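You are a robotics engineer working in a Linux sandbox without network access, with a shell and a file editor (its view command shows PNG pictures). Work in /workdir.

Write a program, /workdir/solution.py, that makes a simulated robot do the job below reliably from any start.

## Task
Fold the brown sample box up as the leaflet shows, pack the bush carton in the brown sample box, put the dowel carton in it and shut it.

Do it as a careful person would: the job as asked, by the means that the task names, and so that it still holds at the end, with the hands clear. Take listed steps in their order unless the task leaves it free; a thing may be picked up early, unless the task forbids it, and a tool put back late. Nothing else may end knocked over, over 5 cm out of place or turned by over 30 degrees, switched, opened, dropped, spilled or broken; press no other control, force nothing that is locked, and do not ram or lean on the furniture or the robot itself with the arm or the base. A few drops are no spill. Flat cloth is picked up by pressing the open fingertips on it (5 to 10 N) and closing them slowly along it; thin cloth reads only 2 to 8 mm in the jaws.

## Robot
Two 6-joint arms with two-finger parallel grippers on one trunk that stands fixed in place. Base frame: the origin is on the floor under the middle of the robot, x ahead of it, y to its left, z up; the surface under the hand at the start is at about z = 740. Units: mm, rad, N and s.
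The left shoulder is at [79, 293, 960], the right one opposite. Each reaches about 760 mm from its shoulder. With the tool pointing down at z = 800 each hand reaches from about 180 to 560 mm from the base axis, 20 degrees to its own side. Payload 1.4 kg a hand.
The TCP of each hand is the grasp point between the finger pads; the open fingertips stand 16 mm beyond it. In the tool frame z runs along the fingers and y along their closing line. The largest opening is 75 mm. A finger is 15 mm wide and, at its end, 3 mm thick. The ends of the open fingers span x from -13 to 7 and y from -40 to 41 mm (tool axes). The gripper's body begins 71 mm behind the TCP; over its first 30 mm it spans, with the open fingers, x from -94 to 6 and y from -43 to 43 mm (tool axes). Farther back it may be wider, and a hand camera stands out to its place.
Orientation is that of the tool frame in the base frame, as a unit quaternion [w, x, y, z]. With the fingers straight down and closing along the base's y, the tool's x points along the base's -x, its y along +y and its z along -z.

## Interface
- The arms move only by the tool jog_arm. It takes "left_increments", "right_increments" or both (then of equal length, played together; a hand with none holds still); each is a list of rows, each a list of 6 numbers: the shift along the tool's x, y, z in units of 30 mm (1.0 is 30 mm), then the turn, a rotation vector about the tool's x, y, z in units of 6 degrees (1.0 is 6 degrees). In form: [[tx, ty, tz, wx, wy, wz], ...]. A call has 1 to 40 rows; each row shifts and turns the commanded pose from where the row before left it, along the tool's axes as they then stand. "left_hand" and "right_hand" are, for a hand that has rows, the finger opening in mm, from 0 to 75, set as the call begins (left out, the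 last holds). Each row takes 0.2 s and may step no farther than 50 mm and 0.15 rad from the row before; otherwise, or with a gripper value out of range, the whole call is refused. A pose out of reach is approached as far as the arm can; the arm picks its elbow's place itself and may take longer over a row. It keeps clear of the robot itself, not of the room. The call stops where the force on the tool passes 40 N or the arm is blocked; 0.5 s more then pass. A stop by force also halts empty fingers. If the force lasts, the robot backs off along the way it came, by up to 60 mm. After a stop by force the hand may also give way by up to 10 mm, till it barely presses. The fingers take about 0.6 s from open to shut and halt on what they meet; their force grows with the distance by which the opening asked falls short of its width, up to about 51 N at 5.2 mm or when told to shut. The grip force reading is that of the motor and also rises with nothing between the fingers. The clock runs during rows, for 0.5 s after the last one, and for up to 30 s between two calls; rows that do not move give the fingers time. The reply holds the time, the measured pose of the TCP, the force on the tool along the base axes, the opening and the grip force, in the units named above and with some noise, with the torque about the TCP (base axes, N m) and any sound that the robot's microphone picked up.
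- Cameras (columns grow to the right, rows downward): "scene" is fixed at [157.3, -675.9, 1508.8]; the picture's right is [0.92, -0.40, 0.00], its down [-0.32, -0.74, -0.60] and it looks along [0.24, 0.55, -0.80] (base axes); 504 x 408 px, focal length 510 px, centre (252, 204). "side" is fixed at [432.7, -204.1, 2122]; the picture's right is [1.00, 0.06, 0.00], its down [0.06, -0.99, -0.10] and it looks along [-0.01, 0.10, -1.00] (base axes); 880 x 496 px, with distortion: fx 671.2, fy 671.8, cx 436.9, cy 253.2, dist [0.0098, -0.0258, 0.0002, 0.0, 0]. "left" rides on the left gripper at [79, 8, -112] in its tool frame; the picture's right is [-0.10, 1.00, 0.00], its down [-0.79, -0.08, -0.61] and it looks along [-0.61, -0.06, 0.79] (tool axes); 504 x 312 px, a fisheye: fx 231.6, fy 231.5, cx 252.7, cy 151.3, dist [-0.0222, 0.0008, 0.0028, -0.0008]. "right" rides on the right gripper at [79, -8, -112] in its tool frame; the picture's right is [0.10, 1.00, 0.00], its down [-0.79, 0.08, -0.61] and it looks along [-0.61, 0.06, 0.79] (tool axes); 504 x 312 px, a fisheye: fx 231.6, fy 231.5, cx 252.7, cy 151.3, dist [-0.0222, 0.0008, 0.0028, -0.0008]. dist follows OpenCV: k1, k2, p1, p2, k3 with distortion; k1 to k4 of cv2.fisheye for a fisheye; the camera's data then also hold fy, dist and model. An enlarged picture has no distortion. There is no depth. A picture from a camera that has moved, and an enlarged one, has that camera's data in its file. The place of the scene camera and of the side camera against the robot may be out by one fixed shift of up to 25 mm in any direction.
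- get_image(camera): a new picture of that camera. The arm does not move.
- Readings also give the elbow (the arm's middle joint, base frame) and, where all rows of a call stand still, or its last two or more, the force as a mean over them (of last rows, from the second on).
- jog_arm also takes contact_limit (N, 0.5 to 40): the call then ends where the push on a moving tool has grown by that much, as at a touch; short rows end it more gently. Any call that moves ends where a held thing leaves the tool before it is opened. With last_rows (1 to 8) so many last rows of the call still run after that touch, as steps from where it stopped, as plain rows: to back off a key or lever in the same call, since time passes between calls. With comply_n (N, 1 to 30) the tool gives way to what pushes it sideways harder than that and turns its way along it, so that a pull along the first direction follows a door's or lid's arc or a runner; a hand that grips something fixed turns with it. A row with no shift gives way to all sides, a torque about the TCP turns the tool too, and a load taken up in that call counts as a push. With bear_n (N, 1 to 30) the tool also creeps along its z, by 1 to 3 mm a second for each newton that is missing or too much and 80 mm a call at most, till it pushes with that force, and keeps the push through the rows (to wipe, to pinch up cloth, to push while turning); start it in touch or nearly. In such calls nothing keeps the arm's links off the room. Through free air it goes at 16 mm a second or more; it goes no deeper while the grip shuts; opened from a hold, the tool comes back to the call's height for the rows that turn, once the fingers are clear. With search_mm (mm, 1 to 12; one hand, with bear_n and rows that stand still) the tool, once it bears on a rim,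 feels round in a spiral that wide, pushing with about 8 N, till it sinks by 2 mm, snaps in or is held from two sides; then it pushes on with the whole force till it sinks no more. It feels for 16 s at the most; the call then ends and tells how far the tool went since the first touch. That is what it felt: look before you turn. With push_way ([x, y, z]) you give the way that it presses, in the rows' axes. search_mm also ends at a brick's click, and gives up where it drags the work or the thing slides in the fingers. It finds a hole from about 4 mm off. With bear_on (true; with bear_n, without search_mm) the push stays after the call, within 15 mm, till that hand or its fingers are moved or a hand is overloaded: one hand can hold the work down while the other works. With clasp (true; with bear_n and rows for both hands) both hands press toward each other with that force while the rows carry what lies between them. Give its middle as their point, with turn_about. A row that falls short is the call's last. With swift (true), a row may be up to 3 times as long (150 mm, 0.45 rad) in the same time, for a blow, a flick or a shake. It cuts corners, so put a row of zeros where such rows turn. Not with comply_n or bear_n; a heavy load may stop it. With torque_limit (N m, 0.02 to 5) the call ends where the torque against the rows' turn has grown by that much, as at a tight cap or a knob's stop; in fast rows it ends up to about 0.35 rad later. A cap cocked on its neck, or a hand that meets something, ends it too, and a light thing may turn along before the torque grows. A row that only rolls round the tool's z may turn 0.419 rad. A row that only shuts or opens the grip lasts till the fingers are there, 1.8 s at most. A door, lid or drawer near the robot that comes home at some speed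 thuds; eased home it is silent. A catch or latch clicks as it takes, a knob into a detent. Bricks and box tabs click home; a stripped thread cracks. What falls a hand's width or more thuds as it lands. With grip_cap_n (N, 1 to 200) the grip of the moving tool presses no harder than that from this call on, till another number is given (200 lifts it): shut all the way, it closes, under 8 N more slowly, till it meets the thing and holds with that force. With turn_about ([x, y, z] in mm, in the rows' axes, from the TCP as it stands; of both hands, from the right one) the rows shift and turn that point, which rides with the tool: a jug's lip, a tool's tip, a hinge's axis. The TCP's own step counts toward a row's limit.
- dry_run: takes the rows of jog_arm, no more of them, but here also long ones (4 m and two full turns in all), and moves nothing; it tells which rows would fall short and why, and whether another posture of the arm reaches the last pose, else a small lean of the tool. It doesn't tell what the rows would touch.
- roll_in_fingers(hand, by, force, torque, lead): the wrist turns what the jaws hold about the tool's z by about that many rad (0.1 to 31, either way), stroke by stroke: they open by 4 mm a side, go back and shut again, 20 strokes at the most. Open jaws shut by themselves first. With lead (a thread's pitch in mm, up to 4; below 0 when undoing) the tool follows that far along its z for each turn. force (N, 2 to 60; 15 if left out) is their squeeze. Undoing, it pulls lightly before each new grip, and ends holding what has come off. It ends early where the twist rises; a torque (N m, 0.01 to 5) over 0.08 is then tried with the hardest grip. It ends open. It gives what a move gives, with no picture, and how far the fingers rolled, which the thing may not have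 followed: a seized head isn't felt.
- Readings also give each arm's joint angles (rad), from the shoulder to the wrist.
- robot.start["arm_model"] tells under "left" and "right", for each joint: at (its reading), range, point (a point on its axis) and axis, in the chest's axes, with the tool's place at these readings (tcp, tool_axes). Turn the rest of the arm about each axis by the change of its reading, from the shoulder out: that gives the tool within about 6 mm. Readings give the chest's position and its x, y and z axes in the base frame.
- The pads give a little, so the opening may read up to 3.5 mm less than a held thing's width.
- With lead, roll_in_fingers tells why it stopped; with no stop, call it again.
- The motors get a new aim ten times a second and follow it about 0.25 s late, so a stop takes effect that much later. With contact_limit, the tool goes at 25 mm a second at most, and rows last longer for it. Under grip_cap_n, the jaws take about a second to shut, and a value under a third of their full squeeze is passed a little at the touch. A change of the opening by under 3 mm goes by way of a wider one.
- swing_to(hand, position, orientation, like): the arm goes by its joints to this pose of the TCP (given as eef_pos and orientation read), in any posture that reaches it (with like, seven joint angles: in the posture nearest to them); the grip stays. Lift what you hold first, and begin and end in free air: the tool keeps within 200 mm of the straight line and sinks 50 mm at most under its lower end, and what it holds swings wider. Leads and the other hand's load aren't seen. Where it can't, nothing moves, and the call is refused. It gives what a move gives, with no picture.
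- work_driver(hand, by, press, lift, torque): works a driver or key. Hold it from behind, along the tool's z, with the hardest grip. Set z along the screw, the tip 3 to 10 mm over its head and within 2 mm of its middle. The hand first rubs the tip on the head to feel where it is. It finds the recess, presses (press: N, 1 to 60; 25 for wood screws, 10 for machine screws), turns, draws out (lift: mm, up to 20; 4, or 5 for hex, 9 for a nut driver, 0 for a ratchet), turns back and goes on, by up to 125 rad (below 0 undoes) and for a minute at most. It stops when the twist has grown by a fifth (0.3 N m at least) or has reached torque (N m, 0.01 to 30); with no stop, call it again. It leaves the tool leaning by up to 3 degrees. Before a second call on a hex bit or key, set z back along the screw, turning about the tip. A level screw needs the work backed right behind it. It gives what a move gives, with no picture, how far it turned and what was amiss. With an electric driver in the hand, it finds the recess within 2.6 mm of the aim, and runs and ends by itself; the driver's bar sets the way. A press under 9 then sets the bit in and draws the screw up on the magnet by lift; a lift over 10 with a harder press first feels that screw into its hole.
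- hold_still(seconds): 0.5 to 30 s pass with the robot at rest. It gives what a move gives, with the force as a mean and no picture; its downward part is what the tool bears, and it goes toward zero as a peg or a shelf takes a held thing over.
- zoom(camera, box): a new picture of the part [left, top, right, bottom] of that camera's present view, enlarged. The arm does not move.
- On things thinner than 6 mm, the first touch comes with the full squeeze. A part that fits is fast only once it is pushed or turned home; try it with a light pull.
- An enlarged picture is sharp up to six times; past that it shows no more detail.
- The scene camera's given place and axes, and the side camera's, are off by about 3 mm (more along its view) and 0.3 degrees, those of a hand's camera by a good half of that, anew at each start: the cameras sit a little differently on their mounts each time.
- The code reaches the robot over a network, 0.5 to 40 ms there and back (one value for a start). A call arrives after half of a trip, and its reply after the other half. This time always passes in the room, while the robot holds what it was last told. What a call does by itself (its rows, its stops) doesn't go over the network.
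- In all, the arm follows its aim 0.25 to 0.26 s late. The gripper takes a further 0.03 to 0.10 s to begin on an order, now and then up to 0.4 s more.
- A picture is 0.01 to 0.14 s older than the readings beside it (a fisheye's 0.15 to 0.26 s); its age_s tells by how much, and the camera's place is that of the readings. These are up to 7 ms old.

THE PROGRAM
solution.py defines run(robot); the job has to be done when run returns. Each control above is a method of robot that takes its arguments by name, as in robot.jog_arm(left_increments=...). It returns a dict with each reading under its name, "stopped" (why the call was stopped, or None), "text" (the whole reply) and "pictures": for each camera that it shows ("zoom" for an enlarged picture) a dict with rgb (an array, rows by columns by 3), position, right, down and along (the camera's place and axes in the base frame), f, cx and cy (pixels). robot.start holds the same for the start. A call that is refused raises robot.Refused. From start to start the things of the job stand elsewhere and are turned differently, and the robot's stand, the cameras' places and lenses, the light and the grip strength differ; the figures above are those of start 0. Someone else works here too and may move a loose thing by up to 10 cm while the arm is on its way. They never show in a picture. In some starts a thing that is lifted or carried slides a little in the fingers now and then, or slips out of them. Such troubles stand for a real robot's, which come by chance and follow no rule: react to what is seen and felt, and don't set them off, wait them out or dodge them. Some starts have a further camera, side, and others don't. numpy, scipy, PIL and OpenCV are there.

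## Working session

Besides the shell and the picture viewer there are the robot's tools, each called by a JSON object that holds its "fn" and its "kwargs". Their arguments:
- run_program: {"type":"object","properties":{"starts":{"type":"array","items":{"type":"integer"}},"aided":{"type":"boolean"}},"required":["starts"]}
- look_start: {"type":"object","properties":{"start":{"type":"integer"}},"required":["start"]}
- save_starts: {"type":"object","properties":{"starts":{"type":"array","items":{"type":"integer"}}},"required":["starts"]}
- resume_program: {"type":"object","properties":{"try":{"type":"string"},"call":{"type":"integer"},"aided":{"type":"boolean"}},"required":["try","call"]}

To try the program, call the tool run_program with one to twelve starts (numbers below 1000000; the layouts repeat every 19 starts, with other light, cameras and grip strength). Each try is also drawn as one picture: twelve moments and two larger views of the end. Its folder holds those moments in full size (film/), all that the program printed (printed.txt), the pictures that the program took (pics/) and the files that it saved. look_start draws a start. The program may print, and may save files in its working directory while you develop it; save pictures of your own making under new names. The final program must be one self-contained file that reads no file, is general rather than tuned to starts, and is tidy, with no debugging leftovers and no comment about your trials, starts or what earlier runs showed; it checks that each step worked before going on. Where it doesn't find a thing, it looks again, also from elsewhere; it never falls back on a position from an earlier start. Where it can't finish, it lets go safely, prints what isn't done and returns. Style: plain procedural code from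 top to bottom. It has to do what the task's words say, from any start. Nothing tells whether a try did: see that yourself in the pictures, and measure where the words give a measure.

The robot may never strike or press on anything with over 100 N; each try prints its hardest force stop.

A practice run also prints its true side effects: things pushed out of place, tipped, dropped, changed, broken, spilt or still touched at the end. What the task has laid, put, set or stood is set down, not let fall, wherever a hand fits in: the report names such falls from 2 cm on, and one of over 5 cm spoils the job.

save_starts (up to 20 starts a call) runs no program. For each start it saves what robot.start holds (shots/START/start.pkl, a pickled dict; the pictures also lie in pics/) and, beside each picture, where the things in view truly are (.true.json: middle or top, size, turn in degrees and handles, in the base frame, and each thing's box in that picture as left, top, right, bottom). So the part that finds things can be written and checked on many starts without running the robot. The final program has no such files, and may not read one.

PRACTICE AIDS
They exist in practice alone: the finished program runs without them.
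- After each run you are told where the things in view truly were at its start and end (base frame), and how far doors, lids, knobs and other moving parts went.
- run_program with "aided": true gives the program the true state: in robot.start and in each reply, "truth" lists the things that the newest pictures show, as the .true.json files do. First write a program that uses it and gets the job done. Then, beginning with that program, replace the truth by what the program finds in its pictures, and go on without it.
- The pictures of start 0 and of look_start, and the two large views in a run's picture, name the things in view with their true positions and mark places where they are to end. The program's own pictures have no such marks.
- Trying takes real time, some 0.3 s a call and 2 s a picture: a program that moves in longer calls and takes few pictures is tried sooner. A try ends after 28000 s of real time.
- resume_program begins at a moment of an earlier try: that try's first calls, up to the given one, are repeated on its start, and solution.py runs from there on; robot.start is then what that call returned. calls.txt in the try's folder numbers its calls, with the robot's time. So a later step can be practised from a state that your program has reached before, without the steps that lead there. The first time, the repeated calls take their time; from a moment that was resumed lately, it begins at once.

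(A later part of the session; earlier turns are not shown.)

```bash
cd /workdir/dev; cat parts/b_vision.py; cat parts/c_setup.py
```

```text
# ---------------------------------------------------------------- seeing

def snap(hand):
    """A picture of the hand's camera. tint is 0 for grey and 0.5 for card; each carton's paint is 1 in its own map.
    card is 1 on card, -1 on the table, and 0 on what may hide the box: dark things and the cartons."""
    lens = S.robot.get_image(camera=real(hand))['pictures'][real(hand)]
    rgb = cv2.GaussianBlur(lens['rgb'].astype('f4'), (0, 0), 0.7) + 6
    hues, light = np.log(rgb) @ np.float32([[1, -0.6], [0, 1], [-1, -0.4]]), rgb.mean(-1)
    tint, yellow = cv2.split(hues - S.grey.setdefault(real(hand), np.median(hues[light > np.median(light)], 0)))
    bright = light > 0.5 * np.percentile(light, 85)
    paint = {'bush': -tint / 0.8, 'dowel': np.minimum(yellow / 0.28, tint)}
    card = ((abs(tint - 0.52) < 0.27) & (yellow < 0.08)).astype('f4') - (bright & (abs(tint + 0.05) < 0.25))
    for image in paint.values():
        for contour in cv2.findContours(np.uint8(image > 0.6), cv2.RETR_EXTERNAL, cv2.CHAIN_APPROX_SIMPLE)[0]:
            hull = cv2.convexHull(contour)
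            if 200 < cv2.contourArea(hull) < 20000:
                cv2.polylines(cv2.fillConvexPoly(card, hull, 0), [hull], True, 0, 5)
    u, _, vt = np.linalg.svd(np.array([lens['right'], lens['down'], lens['along']]).T)
    mount = inv(read_pose(hand)) @ np.diag([1, S.side, 1, 1]) @ pose(u @ vt, lens['position'])
    return SimpleNamespace(hand=hand, lens=lens, tint=tint, card=card, paint=paint, mount=mount,
                           joints=read_joints(hand))


def eye(view, error=None):
    e = S.error[view.hand] if error is None else error
    return true_pose(view.hand, view.joints, e) @ view.mount @ pose(rot(e[18:]), e[15:18])


def pixels(view, points):
    """Where points, given in the camera's frame, lie in its fisheye picture."""
    lens = view.lens
    r = np.hypot(points[..., 0], points[..., 1]) + 1e-9
    t = np.arctan2(r, points[..., 2])
    scale = t * np.polyval([*lens['dist'][::-1], 1], np.minimum(t * t, 2.5)) / r
    return points[..., :2] * scale[..., None] * (lens['f'], lens['fy']) + (lens['cx'] - 0.5, lens['cy'] - 0.5)


def sample(image, places):
    return cv2.remap(image, places.astype('f4'), None, cv2.INTER_LINEAR)


def onto_table(camera, points):
    """Where the rays from the camera through these points meet the table."""
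    c = camera[:3, 3]
    return c[:2] + (points[..., :2] - c[:2]) * (c[2] - TABLE) / np.maximum(c[2] - points[..., 2:], 5)


def plan_view(view, image, centre, size, cell):
    """The picture as it falls on a square of the table; rows run along y."""
    ticks = (np.arange(size) - size // 2) * cell
    x, y = np.meshgrid(centre[0] + ticks, centre[1] + ticks)
    return sample(image, pixels(view, apply(inv(eye(view)), np.stack([x, y, np.full(x.shape, TABLE)], -1))))


def rim(name):
    """Points along a panel's outline, in the middle of the card, and the outward direction at each."""
    points, outward = [], []
    outline = PANELS[name][3]
    for a, b in zip(outline, np.roll(outline, -1, 0)):
        n = int(np.ceil(np.linalg.norm(b - a) / 5))
        points += [(*p, 1.5) for p in np.linspace(a, b, n, endpoint=False)]
        outward += [(0, 0, 0)] + [np.r_[b[1] - a[1], a[0] - b[0], 0] / np.linalg.norm(b - a)] * (n - 1)
    return np.array(points), np.array(outward)


RIMS = {name: rim(name) for name in PANELS}


def silhouette(project, angles, shape):
    """The box drawn with a function that takes points of the box frame to pixels."""
    mask = np.zeros(shape, 'f4')
    frames = panel_frames(angles)
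    for name, (points, _) in RIMS.items():
        for face in project(apply(frames[name], points + [[(0, 0, -1.5)], [(0, 0, 1.5)]])):
            cv2.fillPoly(mask, [np.round(np.clip(face, -2000, 2000) * 8).astype('i4')], 1, shift=3)
    return mask


def drawn(view, M, angles):
    """The silhouette in the picture, M being the box's pose in the camera's frame."""
    return silhouette(lambda p: pixels(view, apply(M, p)), angles, view.card.shape)


def agreement(view, M, angles):
    """The share of the box's silhouette that is card in the picture, less the share that is not,
    and less the card that juts out of it."""
    mask = np.uint8(drawn(view, M, angles))
    card = cv2.morphologyEx(np.uint8(view.card > 0.5), cv2.MORPH_OPEN, np.ones((3, 3)))
    patches = cv2.connectedComponents(card | mask)[1]
    jutting = np.isin(patches, np.unique(patches[mask > 0])) & (card > cv2.dilate(mask, np.ones((7, 7))))
    inside = view.card[mask > 0]
    return (inside.sum() - 1.5 * jutting.sum()) / (abs(inside).sum() + 200)


def search(view, place, angles, shift, turns):
    """The best match of the box's silhouette within this shift and these turns of a place."""
    cell, half, reach = 5, 75, int(shift / 5)
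    seen = plan_view(view, view.card, place, 2 * (half + reach) + 1, cell)
    camera, found = eye(view), []
    for turn in turns:
        box = on_table(place[0], place[1], place[2] + turn)
        mask = silhouette(lambda p: (onto_table(camera, apply(box, p)) - place[:2]) / cell + half, angles,
                          (2 * half + 1,) * 2)
        scores = cv2.matchTemplate(seen, 2 * mask - cv2.dilate(mask, np.ones((11, 11))), cv2.TM_CCORR)
        _, score, _, spot = cv2.minMaxLoc(scores)
        found.append((score, *(place[:2] + (np.array(spot) - reach) * cell), place[2] + turn))
    return np.array(max(found)[1:])


def find_edges(view, M, angles, reach):
    """For each panel: points of its outline, where the picture shows them, and the edge's normal there."""
    mask, frames, edges = drawn(view, M, angles), panel_frames(angles), {}
    steps = np.arange(-reach - 3, reach + 3.01, 0.5)
    for name, (points, outward) in RIMS.items():
        def place(p):
            return pixels(view, apply(M @ frames[name], p))
        middle = place(points)
        normal = (place(points + np.cross(outward, (0, 0, 1))) - middle)[:, ::-1] * (1, -1)
        normal *= np.sign(((place(points + outward) - middle) * normal).sum(1, keepdims=True))
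        normal /= np.linalg.norm(normal, axis=1, keepdims=True) + 1e-9
        face = np.sign(((place(points + (0, 0, 1)) - middle) * normal).sum(1, keepdims=True))
        points = points + face * (0, 0, 1.5)
        line = place(points)[:, None] + normal[:, None] * steps[:, None]
        tint, card, model = (sample(image, line) for image in (view.tint, view.card, mask))
        drop = (tint[:, 3:-9] - tint[:, 9:-3]) * ((card[:, :-12] > 0.5) & (card[:, 12:] < -0.5))
        weight = (drop * np.exp(-(steps[6:-6] / reach) ** 2 / 2))
        weight = drop ** 2 * (abs(np.arange(drop.shape[1]) - weight.argmax(1)[:, None]) <= 2)
        offset = weight @ steps[6:-6] / (weight.sum(1) + 1e-9)
        free = (model[:, (steps >= 2) & (steps <= 5)].max(1) < 0.5) & outward.any(1)
        good = free & (drop.max(1) > 0.2) & (abs(offset) < reach - 0.5)
        if good.any():
            edges[name] = points[good], (place(points) + normal * offset[:, None])[good], normal[good]
    return edges


def fit_edges(view, model, spread, reaches):
    """Fit the unknowns of model(x) -> (box in the camera's frame, angles) to the edges in the picture."""
    x = np.zeros(len(spread))
    for reach in reaches:
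        edges = find_edges(view, *model(x * spread), reach)

        def misses(x):
            M, angles = model(x * spread)
            frames = panel_frames(angles)
            return np.concatenate([((pixels(view, apply(M @ frames[name], p)) - seen) * normal).sum(1)
                                   for name, (p, seen, normal) in edges.items()] + [x])
        fit = least_squares(misses, x, loss='soft_l1', f_scale=reach / 8, max_nfev=8)
        x = fit.x
    count = (abs(fit.fun[:-len(x)]) < 1).sum()
    covariance = np.linalg.inv(fit.jac.T @ fit.jac + np.eye(len(x))) * np.outer(spread, spread)
    return x * spread, covariance, count


def sighting(view, place):
    """The camera's pose in the flat blank's frame, its weights, and the number of edge points that fit."""
    rough = inv(on_table(*place)) @ eye(view)

    def model(x):
        return inv(rough @ pose(rot(x[3:]), x[:3])), {}
    x, covariance, count = fit_edges(view, model, np.array([25, 25, 25, 0.07, 0.07, 0.07]), (16, 10, 6, 3, 3))
    covariance += np.diag([0.4] * 3 + [0.002] * 3) ** 2
    return inv(model(x)[0]), np.linalg.cholesky(np.linalg.inv(covariance)).T, count


def calibrate(sets):
    """Fit both arms' errors to sets of sightings, each set with the blank in one place. Returns the last place."""
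    middle = {hand: solve(hand, pose(facing(180), (350, y, 800)), S.joints[hand])[0]
              for hand, y in zip(HANDS, (200, -200))}

    def unpack(x):
        return (dict(zip(HANDS, x[:42].reshape(2, 21) * ARM_SPREAD)),
                x[42:].reshape(-1, 3) * (10, 10, 2) + [place for place, _ in sets])

    def misses(x):
        errors, places = unpack(x)
        parts = [x[:42], x[42:] / 5]
        for hand, q in middle.items():
            parts.append((true_pose(hand, q, errors[hand]) - forward(hand, q)[0])[:3, 3] / (4, 6, 3))
        for place, (_, sightings) in zip(places, sets):
            parts += [weights @ difference(on_table(*place) @ camera, eye(view, errors[view.hand]))
                      for view, camera, weights in sightings]
        return np.concatenate(parts)
    fit = least_squares(misses, np.zeros(42 + 3 * len(sets)), max_nfev=10)
    fit = least_squares(misses, fit.x, loss='soft_l1', f_scale=2, max_nfev=6)
    S.error, places = unpack(fit.x)
    for hand in HANDS:
        S.goal[hand] = push(true_pose(hand, S.joints[hand]))
    return places[-1]


def measure_box(view, angles, unsure, shift, turns):
    """Fit the box's place and hinge angles to a picture, beginning with these angles. Also gives the agreement."""
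    place, camera, expected, angles = search(view, S.place, angles, shift, turns), eye(view), angles, dict(angles)
    M = inv(camera) @ on_table(*place)
    for name in unsure:
        def score(a):
            return (drawn(view, M, {**angles, name: a}) * view.card).sum() - 3 * abs(a - expected[name])
        angles[name] = max([angles[name], *range(0, 112, 6)], key=score)
    names = [name for name in PANELS if angles[name] or name in unsure]
    spread = np.r_[[0.4] * 3, [0.003] * 3, 15, 15, 4, [8 if name in unsure else 1.5 for name in names]]

    def model(x):
        return (inv(camera @ pose(rot(x[3:6]), x[:3])) @ on_table(*place + x[6:9]),
                {**angles, **{name: angles[name] + d for name, d in zip(names, x[9:])}})
    x, _, count = fit_edges(view, model, spread, (10, 6, 3))
    return agreement(view, *model(x)) if count >= 40 else 0, place + x[6:9], model(x)[1]


def look(hand, *unsure):
    """Find the box from where the hand is. The angles of the panels named may be far from what is expected."""
    view = snap(hand)
    fits = [measure_box(view, S.angles, unsure, 25, (0, -3, 3))]
    if fits[0][0] < 0.88:
        fits.append(measure_box(view, S.angles, unsure, 130, range(-36, 37, 4)))
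    if unsure and max(fit[0] for fit in fits) < 0.88:
        fits += [measure_box(view, {**S.angles, **dict(zip(unsure, guess))}, unsure, 130, range(-12, 13, 4))
                 for guess in product((0, 30, 60, 90), repeat=min(2, len(unsure)))]
    score, place, angles = max(fits, key=lambda fit: fit[0])
    if score > 0.82:
        S.place = place
        S.angles.update({name: angles[name] for name in unsure})
    return score > 0.82


def find_carton(view, name, centre, radius, misfit):
    """The carton's place on the table within this radius of a point, or None. misfit is an angle of view."""
    cell, camera = radius / 120, eye(view)
    paint = plan_view(view, view.paint[name], centre, 241, cell)
    blobs = [cv2.morphologyEx(np.uint8(paint > level), cv2.MORPH_CLOSE, np.ones((5, 5))) for level in (0.36, 0.18)]
    corners = (np.indices((2, 2, 2)).reshape(3, -1).T - (0.5, 0.5, 0)) * CARTONS[name]
    turns = np.linspace(0, 2 * np.pi, 36, endpoint=False)
    directions = np.array([np.cos(turns), np.sin(turns)])
    found = []
    for contour in [c for blob in blobs for c in cv2.findContours(blob, cv2.RETR_EXTERNAL, cv2.CHAIN_APPROX_NONE)[0]]:
        if 800 < cv2.contourArea(cv2.convexHull(contour)) * cell ** 2 < 12000:
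            points = (contour[:, 0] - 120) * cell + centre[:2]
            extent = (points @ directions).max(0) + cell / 3

            def misses(place):
                return (onto_table(camera, apply(on_table(*place), corners)) @ directions).max(0) - extent
            for yaw in (0, 60, 120):
                fit = least_squares(misses, (*points.mean(0), yaw), loss='soft_l1', max_nfev=15)
                distance = np.linalg.norm((*fit.x[:2], TABLE) - camera[:3, 3])
                if fit.x[0] > 220:
                    found.append(((fit.fun.std() + abs(fit.fun.mean()) / 2) / distance, *fit.x))
    return np.array(min(found)[1:]) if found and min(found)[0] < misfit else None
# ---------------------------------------------------------------- getting ready

# Views of the whole table, the left hand's mirrored for the right: x, y, z, turn, pitch, roll.
SURVEY = ((290, 200, 990, 0, 0, 0), (290, 200, 990, 0, -30, 0), (350, 170, 900, 45, -10, 20))
SURVEY_MORE = ((330, 330, 990, 0, -15, -10), (300, 150, 980, -30, 15, 0), (380, 200, 960, 25, -20, 0))
# Views of the blank at its first station, for both hands alike: x, z, turn, pitch, roll.
CLOSE_VIEWS = ((300, 880, 0, -5, 0), (310, 830, 50, -15, 0), (350, 815, 45, 10, -22), (370, 810, 0, -35, 0),
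               (350, 815, -50, 10, 22), (310, 830, -45, -15, -10))
# Places of the box (x, y, yaw) that keep the work within reach and clear of the robot and the leaflet.
FAR_SIDE_STATION = (335, -35, 180)
NEAR_SIDE_STATION = (392, -25, 175)
FRONT_STATION = (362, -25, 177)
NEAR_WING_STATION = (392, -25, 178)
LID_STATION = (372, -8, 177)
PARKING_Y = 250


def rest(*hands):
    """Out of the other hand's way."""
    travel({hand: pose(facing(180), (280, 330, 930) if hand == 'left' else (280, -380, 990)) for hand in hands})


def retreat():
    """Let go of the box and draw both hands back, the higher one first. A carton stays in the fingers."""
    for hand in sorted(HANDS, key=lambda hand: -read_pose(hand)[2, 3]):
        for drawn_back in (50, 0):
            restart(hand)
            T, aside = S.goal[hand][0], pose(p=(0, 30 if hand == 'left' else -30, 0))
            try:
                if T[2, 3] > TABLE + 150:
                    move({hand: aside @ T}, slack=100)
                    break
                if reading(hand, 'width') > 1.2 and not holding(hand):
                    fingers(hand, max(reading(hand, 'width'), 60), FULL_GRIP)
                T = T @ pose(p=(0, 0, -drawn_back))
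                move({hand: [T, raised(T, 30), aside @ raised(T, 110 - drawn_back)]}, slack=100)
                break
            except RuntimeError as trouble:
                print(f'could not draw back: {trouble}')
                restart(hand)


def attempt(action, *arguments):
    """Do something; if the robot stops or cannot reach, draw back and return False."""
    try:
        outcome = action(*arguments)
        return outcome is None or bool(outcome)
    except (RuntimeError, ValueError, S.robot.Refused) as trouble:
        print(f'{action.__name__}: {trouble}')
        retreat()
        return False


def survey(x, y, z, turn, pitch, roll):
    z = max(z, 1000) if S.angles['back'] > 10 else z
    travel({hand: pose(facing(180 - s * turn, pitch, s * roll), (x, s * y, z)) for hand, s in zip(HANDS, (1, -1))},
           {hand: 75 for hand in HANDS}, still=1)
    return [snap(hand) for hand in HANDS]


def sightings(views, place):
    found = [(view, *sighting(view, search(view, place, {}, 70, (0, -6, 6)))) for view in views]
    return [(view, camera, weights) for view, camera, weights, count in found
            if count > 70 and agreement(view, inv(camera), {}) > 0.8]


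def find_blank():
    """Find the flat blank, choose the hands' parts, and calibrate the arms on it for a first time."""
    for view_pose in SURVEY + SURVEY_MORE:
        found = []
        for view in survey(*view_pose):
            for yaw in (0, 180):
                place = search(view, np.array([400, 0, yaw]), {}, 450, range(-90, 90, 5))
                found.append((sighting(view, place)[2], *place))
        count, x, y, yaw = max(found)
        if count > 150:
            break
    else:
        return False
    if np.cos(np.radians(yaw)) > 0:
        load_arms(-1)
        y, yaw = -y, 180 - yaw
    place = np.array([x, y, yaw % 360])
    views = [view for view_pose in SURVEY for view in survey(*view_pose)]
    S.sets = [(place, sightings(views, place))]
    S.place = calibrate(S.sets)
    S.cartons = {name: seen_from_afar(views, name) for name in CARTONS}
    return True


def seen_from_afar(views, name):
    for misfit in (0.015, 0.05):
        for view in views:
            place = find_carton(view, name, np.array([450, 100 * S.side]), 420, misfit)
            if place is not None:
                return place
    return None


def seek_carton(name):
    """Look for a carton all over the table."""
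    for view_pose in SURVEY + SURVEY_MORE:
        S.cartons[name] = seen_from_afar(survey(*view_pose), name)
        if S.cartons[name] is not None:
            return
    raise RuntimeError(f'the {name} carton is not to be seen')


def over_carton(place, way, height):
    azimuth, pitch = way
    return on_table(*place) @ at(facing(azimuth, pitch), (0, 0, height))


def way_to_carry(hand, places, pitches):
    """How to hold a carton so that the hand reaches all of these places, and the margin."""
    return choose(hand, lambda *way: [over_carton(place, way, z) for place in places for z in (3, 75)],
                  [(azimuth, pitch) for pitch in pitches for azimuth in (0, 180)], 3, alone=True)


def way_to_press(hand, points, force):
    """The lean and twist with which the fingertips can press on all of these points, and the margin."""
    return choose(hand, lambda *way: [w for p in points for w in (push(leaning(hand, p, *way), (0, 0, -force)),
                                                                 raised(leaning(hand, p, *way), 60))],
                  [(lean, twist) for lean in (15, 0, 30, -15, 40, 50, 60) for twist in (0, 75, -75)], alone=True)


def see_carton(hand, name, hover):
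    """Look at the carton from this pose; if it is not there, look all over. True if it lay where expected."""
    expected = S.cartons[name]
    for T in (hover, hover @ pose(spin(y=12), (-20, 0, -50))):
        travel({hand: T}, {hand: 75}, still=1)
        place = find_carton(snap(hand), name, expected, 170, 0.015)
        if place is not None:
            break
    else:
        seek_carton(name)
        return False
    place[2] += 180 * round((expected[2] - place[2]) / 180)
    S.cartons[name] = place
    return np.linalg.norm((place - expected)[:2]) < 25 and abs((place - expected)[2]) < 20


def slide(goals, ways, force, steps):
    """Press closed fingertips on things and slide them; goals(t) gives each hand's point for t from 0 to 1."""
    def tips(t):
        return {hand: leaning(hand, point, *ways[hand]) for hand, point in goals(t).items()}
    down = np.array([0, 0, -force])
    travel({hand: raised(T, 55) for hand, T in tips(0).items()}, {hand: 0 for hand in ways})
    move({hand: [raised(T, 6), push(T, down)] for hand, T in tips(0).items()}, step=12)
    landing = {hand: apply(where(hand), TIP) - point for hand, point in goals(0).items()}
    for times in (np.arange(1, steps + 1) / steps, (1, 1), (1, 1)):
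        left = {hand: (point + landing[hand] - apply(where(hand), TIP)) * (1, 1, 0) for hand, point in goals(1).items()}
        if max(map(np.linalg.norm, left.values())) < 4:
            break
        move({hand: [push(tips(t)[hand], down + 0.4 * force * d / max(np.linalg.norm(d), 6)) for t in times]
              for hand, d in left.items()}, step=50)
    move({hand: [push(T, down / 3), raised(T, 15), raised(T, 70)] for hand, T in tips(1).items()})


def draw_nearer(hand, name):
    """Slide a carton toward the hand's shoulder with the fingertips."""
    shoulder = S.arm[hand].points[0][:2]

    def goals(t):
        p = S.cartons[name][:2]
        return {hand: np.r_[p + t * (shoulder - p) * max(0.05, 1 - 420 / np.linalg.norm(shoulder - p)), TABLE + 16]}
    way, spare = way_to_press(hand, [goals(t)[hand] for t in (0, 1)], 5)
    if spare < -5:
        raise RuntimeError(f'the {name} carton is out of reach')
    if see_carton(hand, name, raised(leaning(hand, goals(0)[hand], *way), 60)):
        slide(goals, {hand: way}, 5, int(np.linalg.norm(goals(1)[hand] - goals(0)[hand]) / 14) + 2)
        S.cartons[name] = np.r_[goals(1)[hand][:2], S.cartons[name][2]]


def holding(hand):
    """Whether a carton that was taken up is still in the fingers."""
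    if S.held[hand] and abs(reading(hand, 'width') - CARTONS[S.held[hand]][1] + 1) > 4:
        S.held[hand] = None
    return bool(S.held[hand])


def pick(hand, name, way, floor=0):
    """Take the carton up from where it lies. False if it had moved or is not in the fingers."""
    if not see_carton(hand, name, over_carton(S.cartons[name], way, 75)):
        return False
    place, width = S.cartons[name], CARTONS[name][1]
    room = 16 if floor else 30
    move({hand: [over_carton(place, way, 65), over_carton(place, way, 30),
                 push(over_carton(place, way, floor + 2), (0, 0, -2))]}, {hand: width + room}, step=18)
    z = min(apply(where(hand), TIP)[2] - TABLE, floor + 6)
    move({hand: over_carton(place, way, z + 3)}, {hand: width - 9}, step=2, still=3)
    S.held[hand], S.taken = name, (way, floor)
    if holding(hand):
        move({hand: over_carton(place, way, 85 if floor else 30)}, step=12)
    if not holding(hand):
        move({hand: over_carton(place, way, 85)}, {hand: width + room})
    return holding(hand)


def set_down(hand, name, place, way, floor=0):
    """Lower the held carton until it bears on what is under it, and let go."""
    low = over_carton(place, way, floor + 4)
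    move({hand: [raised(low, 10), push(low, (0, 0, -2))]}, step=12)
    if apply(where(hand), TIP)[2] > TABLE + floor + 17:
        raise RuntimeError(f'the {name} carton does not go down')
    move({hand: raised(low, 1)}, {hand: CARTONS[name][1] + 14}, still=1)
    S.held[hand], S.cartons[name] = None, np.array(place, float)
    move({hand: raised(low, 85)})


def parked(place):
    """Clear of the blank at all of its stations, and in the left hand's easy reach."""
    half = 43 * abs(np.sin(np.radians(place[2]))) + 24 * abs(np.cos(np.radians(place[2])))
    return place[1] - half > max(PARKING_Y, blank_top()) - 32 and place[0] > 280 and span('left', (*place[:2], 0)) < 450


def blank_top():
    """A carton at this y or beyond is clear of the blank as it now lies."""
    corners = np.concatenate([outline for *_, outline in PANELS.values()])
    return apply(on_table(*S.place), np.c_[corners, np.zeros(len(corners))])[:, 1].max() + 55


def move_carton(name):
    """One step toward the parking place. A carton on the right is first put where the left hand gets at it."""
    place, other = S.cartons[name], S.cartons['dowel' if name == 'bush' else 'bush']
    hand = 'left' if place[1] > -60 else 'right'
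    slots = [(x, max(PARKING_Y, blank_top()), 0) for x in range(310, 490, 10)] if hand == 'left' else [(285, -15, 90)]
    slot = max(slots, key=lambda slot: min(np.linalg.norm(slot[:2] - other[:2]), 110))
    options = [(way_to_carry(hand, (place, goal), (0, -12, 12)), goal) for goal in (slot, np.add(slot, (0, 0, 180)))]
    (way, spare), slot = max(options, key=lambda option: (min(option[0][1], 3), -abs(option[0][0][1])))
    rest(OTHER[hand])
    if spare < 0:
        draw_nearer(hand, name)
    elif holding(hand) or pick(hand, name, way):
        travel({hand: over_carton(slot, way, 45)})
        if holding(hand):
            set_down(hand, name, slot, way)
        else:
            seek_carton(name)


def park_cartons():
    """Bring both cartons out of the blank's way, to where the left hand can pack them later."""
    for _ in range(14):
        for name in CARTONS:
            if S.cartons[name] is None and not attempt(seek_carton, name):
                return False
        waiting = [name for name, place in S.cartons.items() if not parked(place)]
        if not waiting:
            return True
        attempt(move_carton, min(waiting, key=lambda name: S.cartons[name][0]))
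    return False


def drag(station):
    """Slide the blank toward a station with both hands, aiming beyond it since the fingertips creep on the card.
    Where one hand cannot get at it, the other brings it nearer first."""
    beyond = np.clip(0.3 * (station - S.place), (-15, -25, -4), (15, 25, 4))
    start, goal = on_table(*S.place), on_table(*station + beyond)

    def best(hand, spots, end):
        options = [(*way_to_press(hand, [apply(box, spot) for box in (start, end)], 8), spot) for spot in spots]
        return max(options, key=lambda option: (min(option[1], 3), -max(abs(option[0][0]), 30)))
    plans = {'left': best('left', [(0, -115, 2), (0, -165, 2), (-55, -115, 2)], goal),
             'right': best('right', [(0, 230, 2), (0, 180, 2), (-55, 180, 2)], goal)}
    for hand, (way, spare, _) in plans.items():
        if spare < 0 or way[0] > 40:
            goal = on_table(station[0] + 20, station[1] - (80 if hand == 'left' else -10), S.place[2])
            plans = {OTHER[hand]: best(OTHER[hand], [(0, 50, 2), (0, 0, 2), (0, 100, 2)], goal)}
            rest(hand)
            break

    def goals(t):
        box = on_table(*S.place + t * (place_of(goal) - S.place))
        return {hand: apply(box, spot) for hand, (_, _, spot) in plans.items()}
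    longest = max(np.linalg.norm(goals(1)[hand] - goals(0)[hand]) for hand in plans)
    slide(goals, {hand: plan[0] for hand, plan in plans.items()}, 8, int(longest / 13) + 2)
    S.place = place_of(goal)


def overlook(*unsure):
    """Find the box from high above, with one hand or the other."""
    for hand, y, pitch in (('right', -70, -5), ('left', 120, -5), ('right', -200, -20), ('left', 30, -20)):
        rest(OTHER[hand])
        p = (np.clip(S.place[0] - 50, 270, 380), y, 1000 if S.angles['back'] > 10 else 950)
        travel({hand: pose(facing(homeward(hand, p), pitch), p)}, None if holding(hand) else {hand: 75}, still=1)
        if look(hand, *unsure):
            return
    raise RuntimeError('the box is not to be seen')


def crease_frame(name):
    """On a crease, with x across it toward the panel's edge and z up."""
    parent, point, (ax, ay), _ = PANELS[name]
    frame = pose(spin(z=np.degrees(np.arctan2(ax, -ay))), (*point, 0))
    return on_table(*S.place) @ panel_frames(S.angles)[parent] @ frame


def inner_tip(way, opening):
    lean, _, camera = way
    return np.array([5 if lean > 0 else -8 if lean < 0 else 0, -camera * opening / 2, 16])


def astride(crease, way, roll, opening, x, z, press=0, share=1, shove=0):
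    """Fingers closing across a crease and rolled inward, the inner tip at (x, z); share is its part of the press.
    A way is the tool's lean toward its camera, its place along the crease, and the side its camera is on."""
    lean, along, camera = way
    tip = inner_tip(way, opening)
    T = crease @ at(spin(y=-roll) @ facing(90 * camera, -lean), (x, along, z), tip)
    return push(T, crease[:3, :3] @ (-shove, 0, -press), tip * (1, share, 1))


def carry(station):
    """Pinch a standing side and slide the box to a station."""
    shift = on_table(*station) @ inv(on_table(*S.place))

    def pinch(name, way, z, moved=np.eye(4)):
        tilt = 90 - S.angles[name]
        return astride(moved @ crease_frame(name), way, -tilt, 0, 28 * np.tan(np.radians(tilt)), z)
    options = [(name, (lean, along, camera)) for lean in (0, 15, -15, 30, -30) for name in ('near side', 'far side')
               if S.angles[name] > 65 for along, camera in ((-25, 1), (-25, -1), (25, 1), (25, -1))]
    plans = {hand: choose(hand, lambda *option: [pinch(*option, z, moved) for moved in (np.eye(4), shift) for z in (30, 90)],
                          options, alone=True) for hand in ('right', 'left')}
    hand = max(plans, key=lambda hand: min(plans[hand][1], 5))
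    option = plans[hand][0]
    rest(OTHER[hand])
    travel({hand: pinch(*option, 90)[0]}, {hand: 45})
    move({hand: pinch(*option, 30)}, step=18)
    fingers(hand, 0, 20)
    move({hand: pinch(*option, 30, shift)}, step=10, turn=2.5, still=1)
    fingers(hand, 45, FULL_GRIP)
    move({hand: pinch(*option, 90, shift)})
    S.place = np.array(station, float)


def near_station(station, shift, turn):
    return np.linalg.norm((S.place - station)[:2]) < shift and abs(S.place[2] - station[2]) < turn


def bring_to(station, shift=12, turn=3):
    for _ in range(5):
        if near_station(station, shift, turn):
            return True
        attempt(carry if S.angles['far side'] > 65 else drag, station)
        attempt(overlook)
    return near_station(station, shift, turn)


def lay_out_blank():
    """Slide the blank in front of the robot, and calibrate the arms on it from close by."""
    if not (attempt(overlook) and bring_to(FAR_SIDE_STATION, 18, 5)):
        return False
    views = []
    for x, z, turn, pitch, roll in CLOSE_VIEWS:
        places = {'left': (x, 100, z), 'right': (x, -215, z)}
        travel({hand: pose(facing(homeward(hand, p) + turn, pitch, roll), p) for hand, p in places.items()},
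               {hand: 75 for hand in HANDS}, still=1)
        views += [snap(hand) for hand in HANDS]
    found = sightings(views, S.place)
    if min(sum(view.hand == hand for view, *_ in found) for hand in HANDS) < 3:
        return False
    S.place = calibrate(S.sets + [(S.place, found)])
    return True
```

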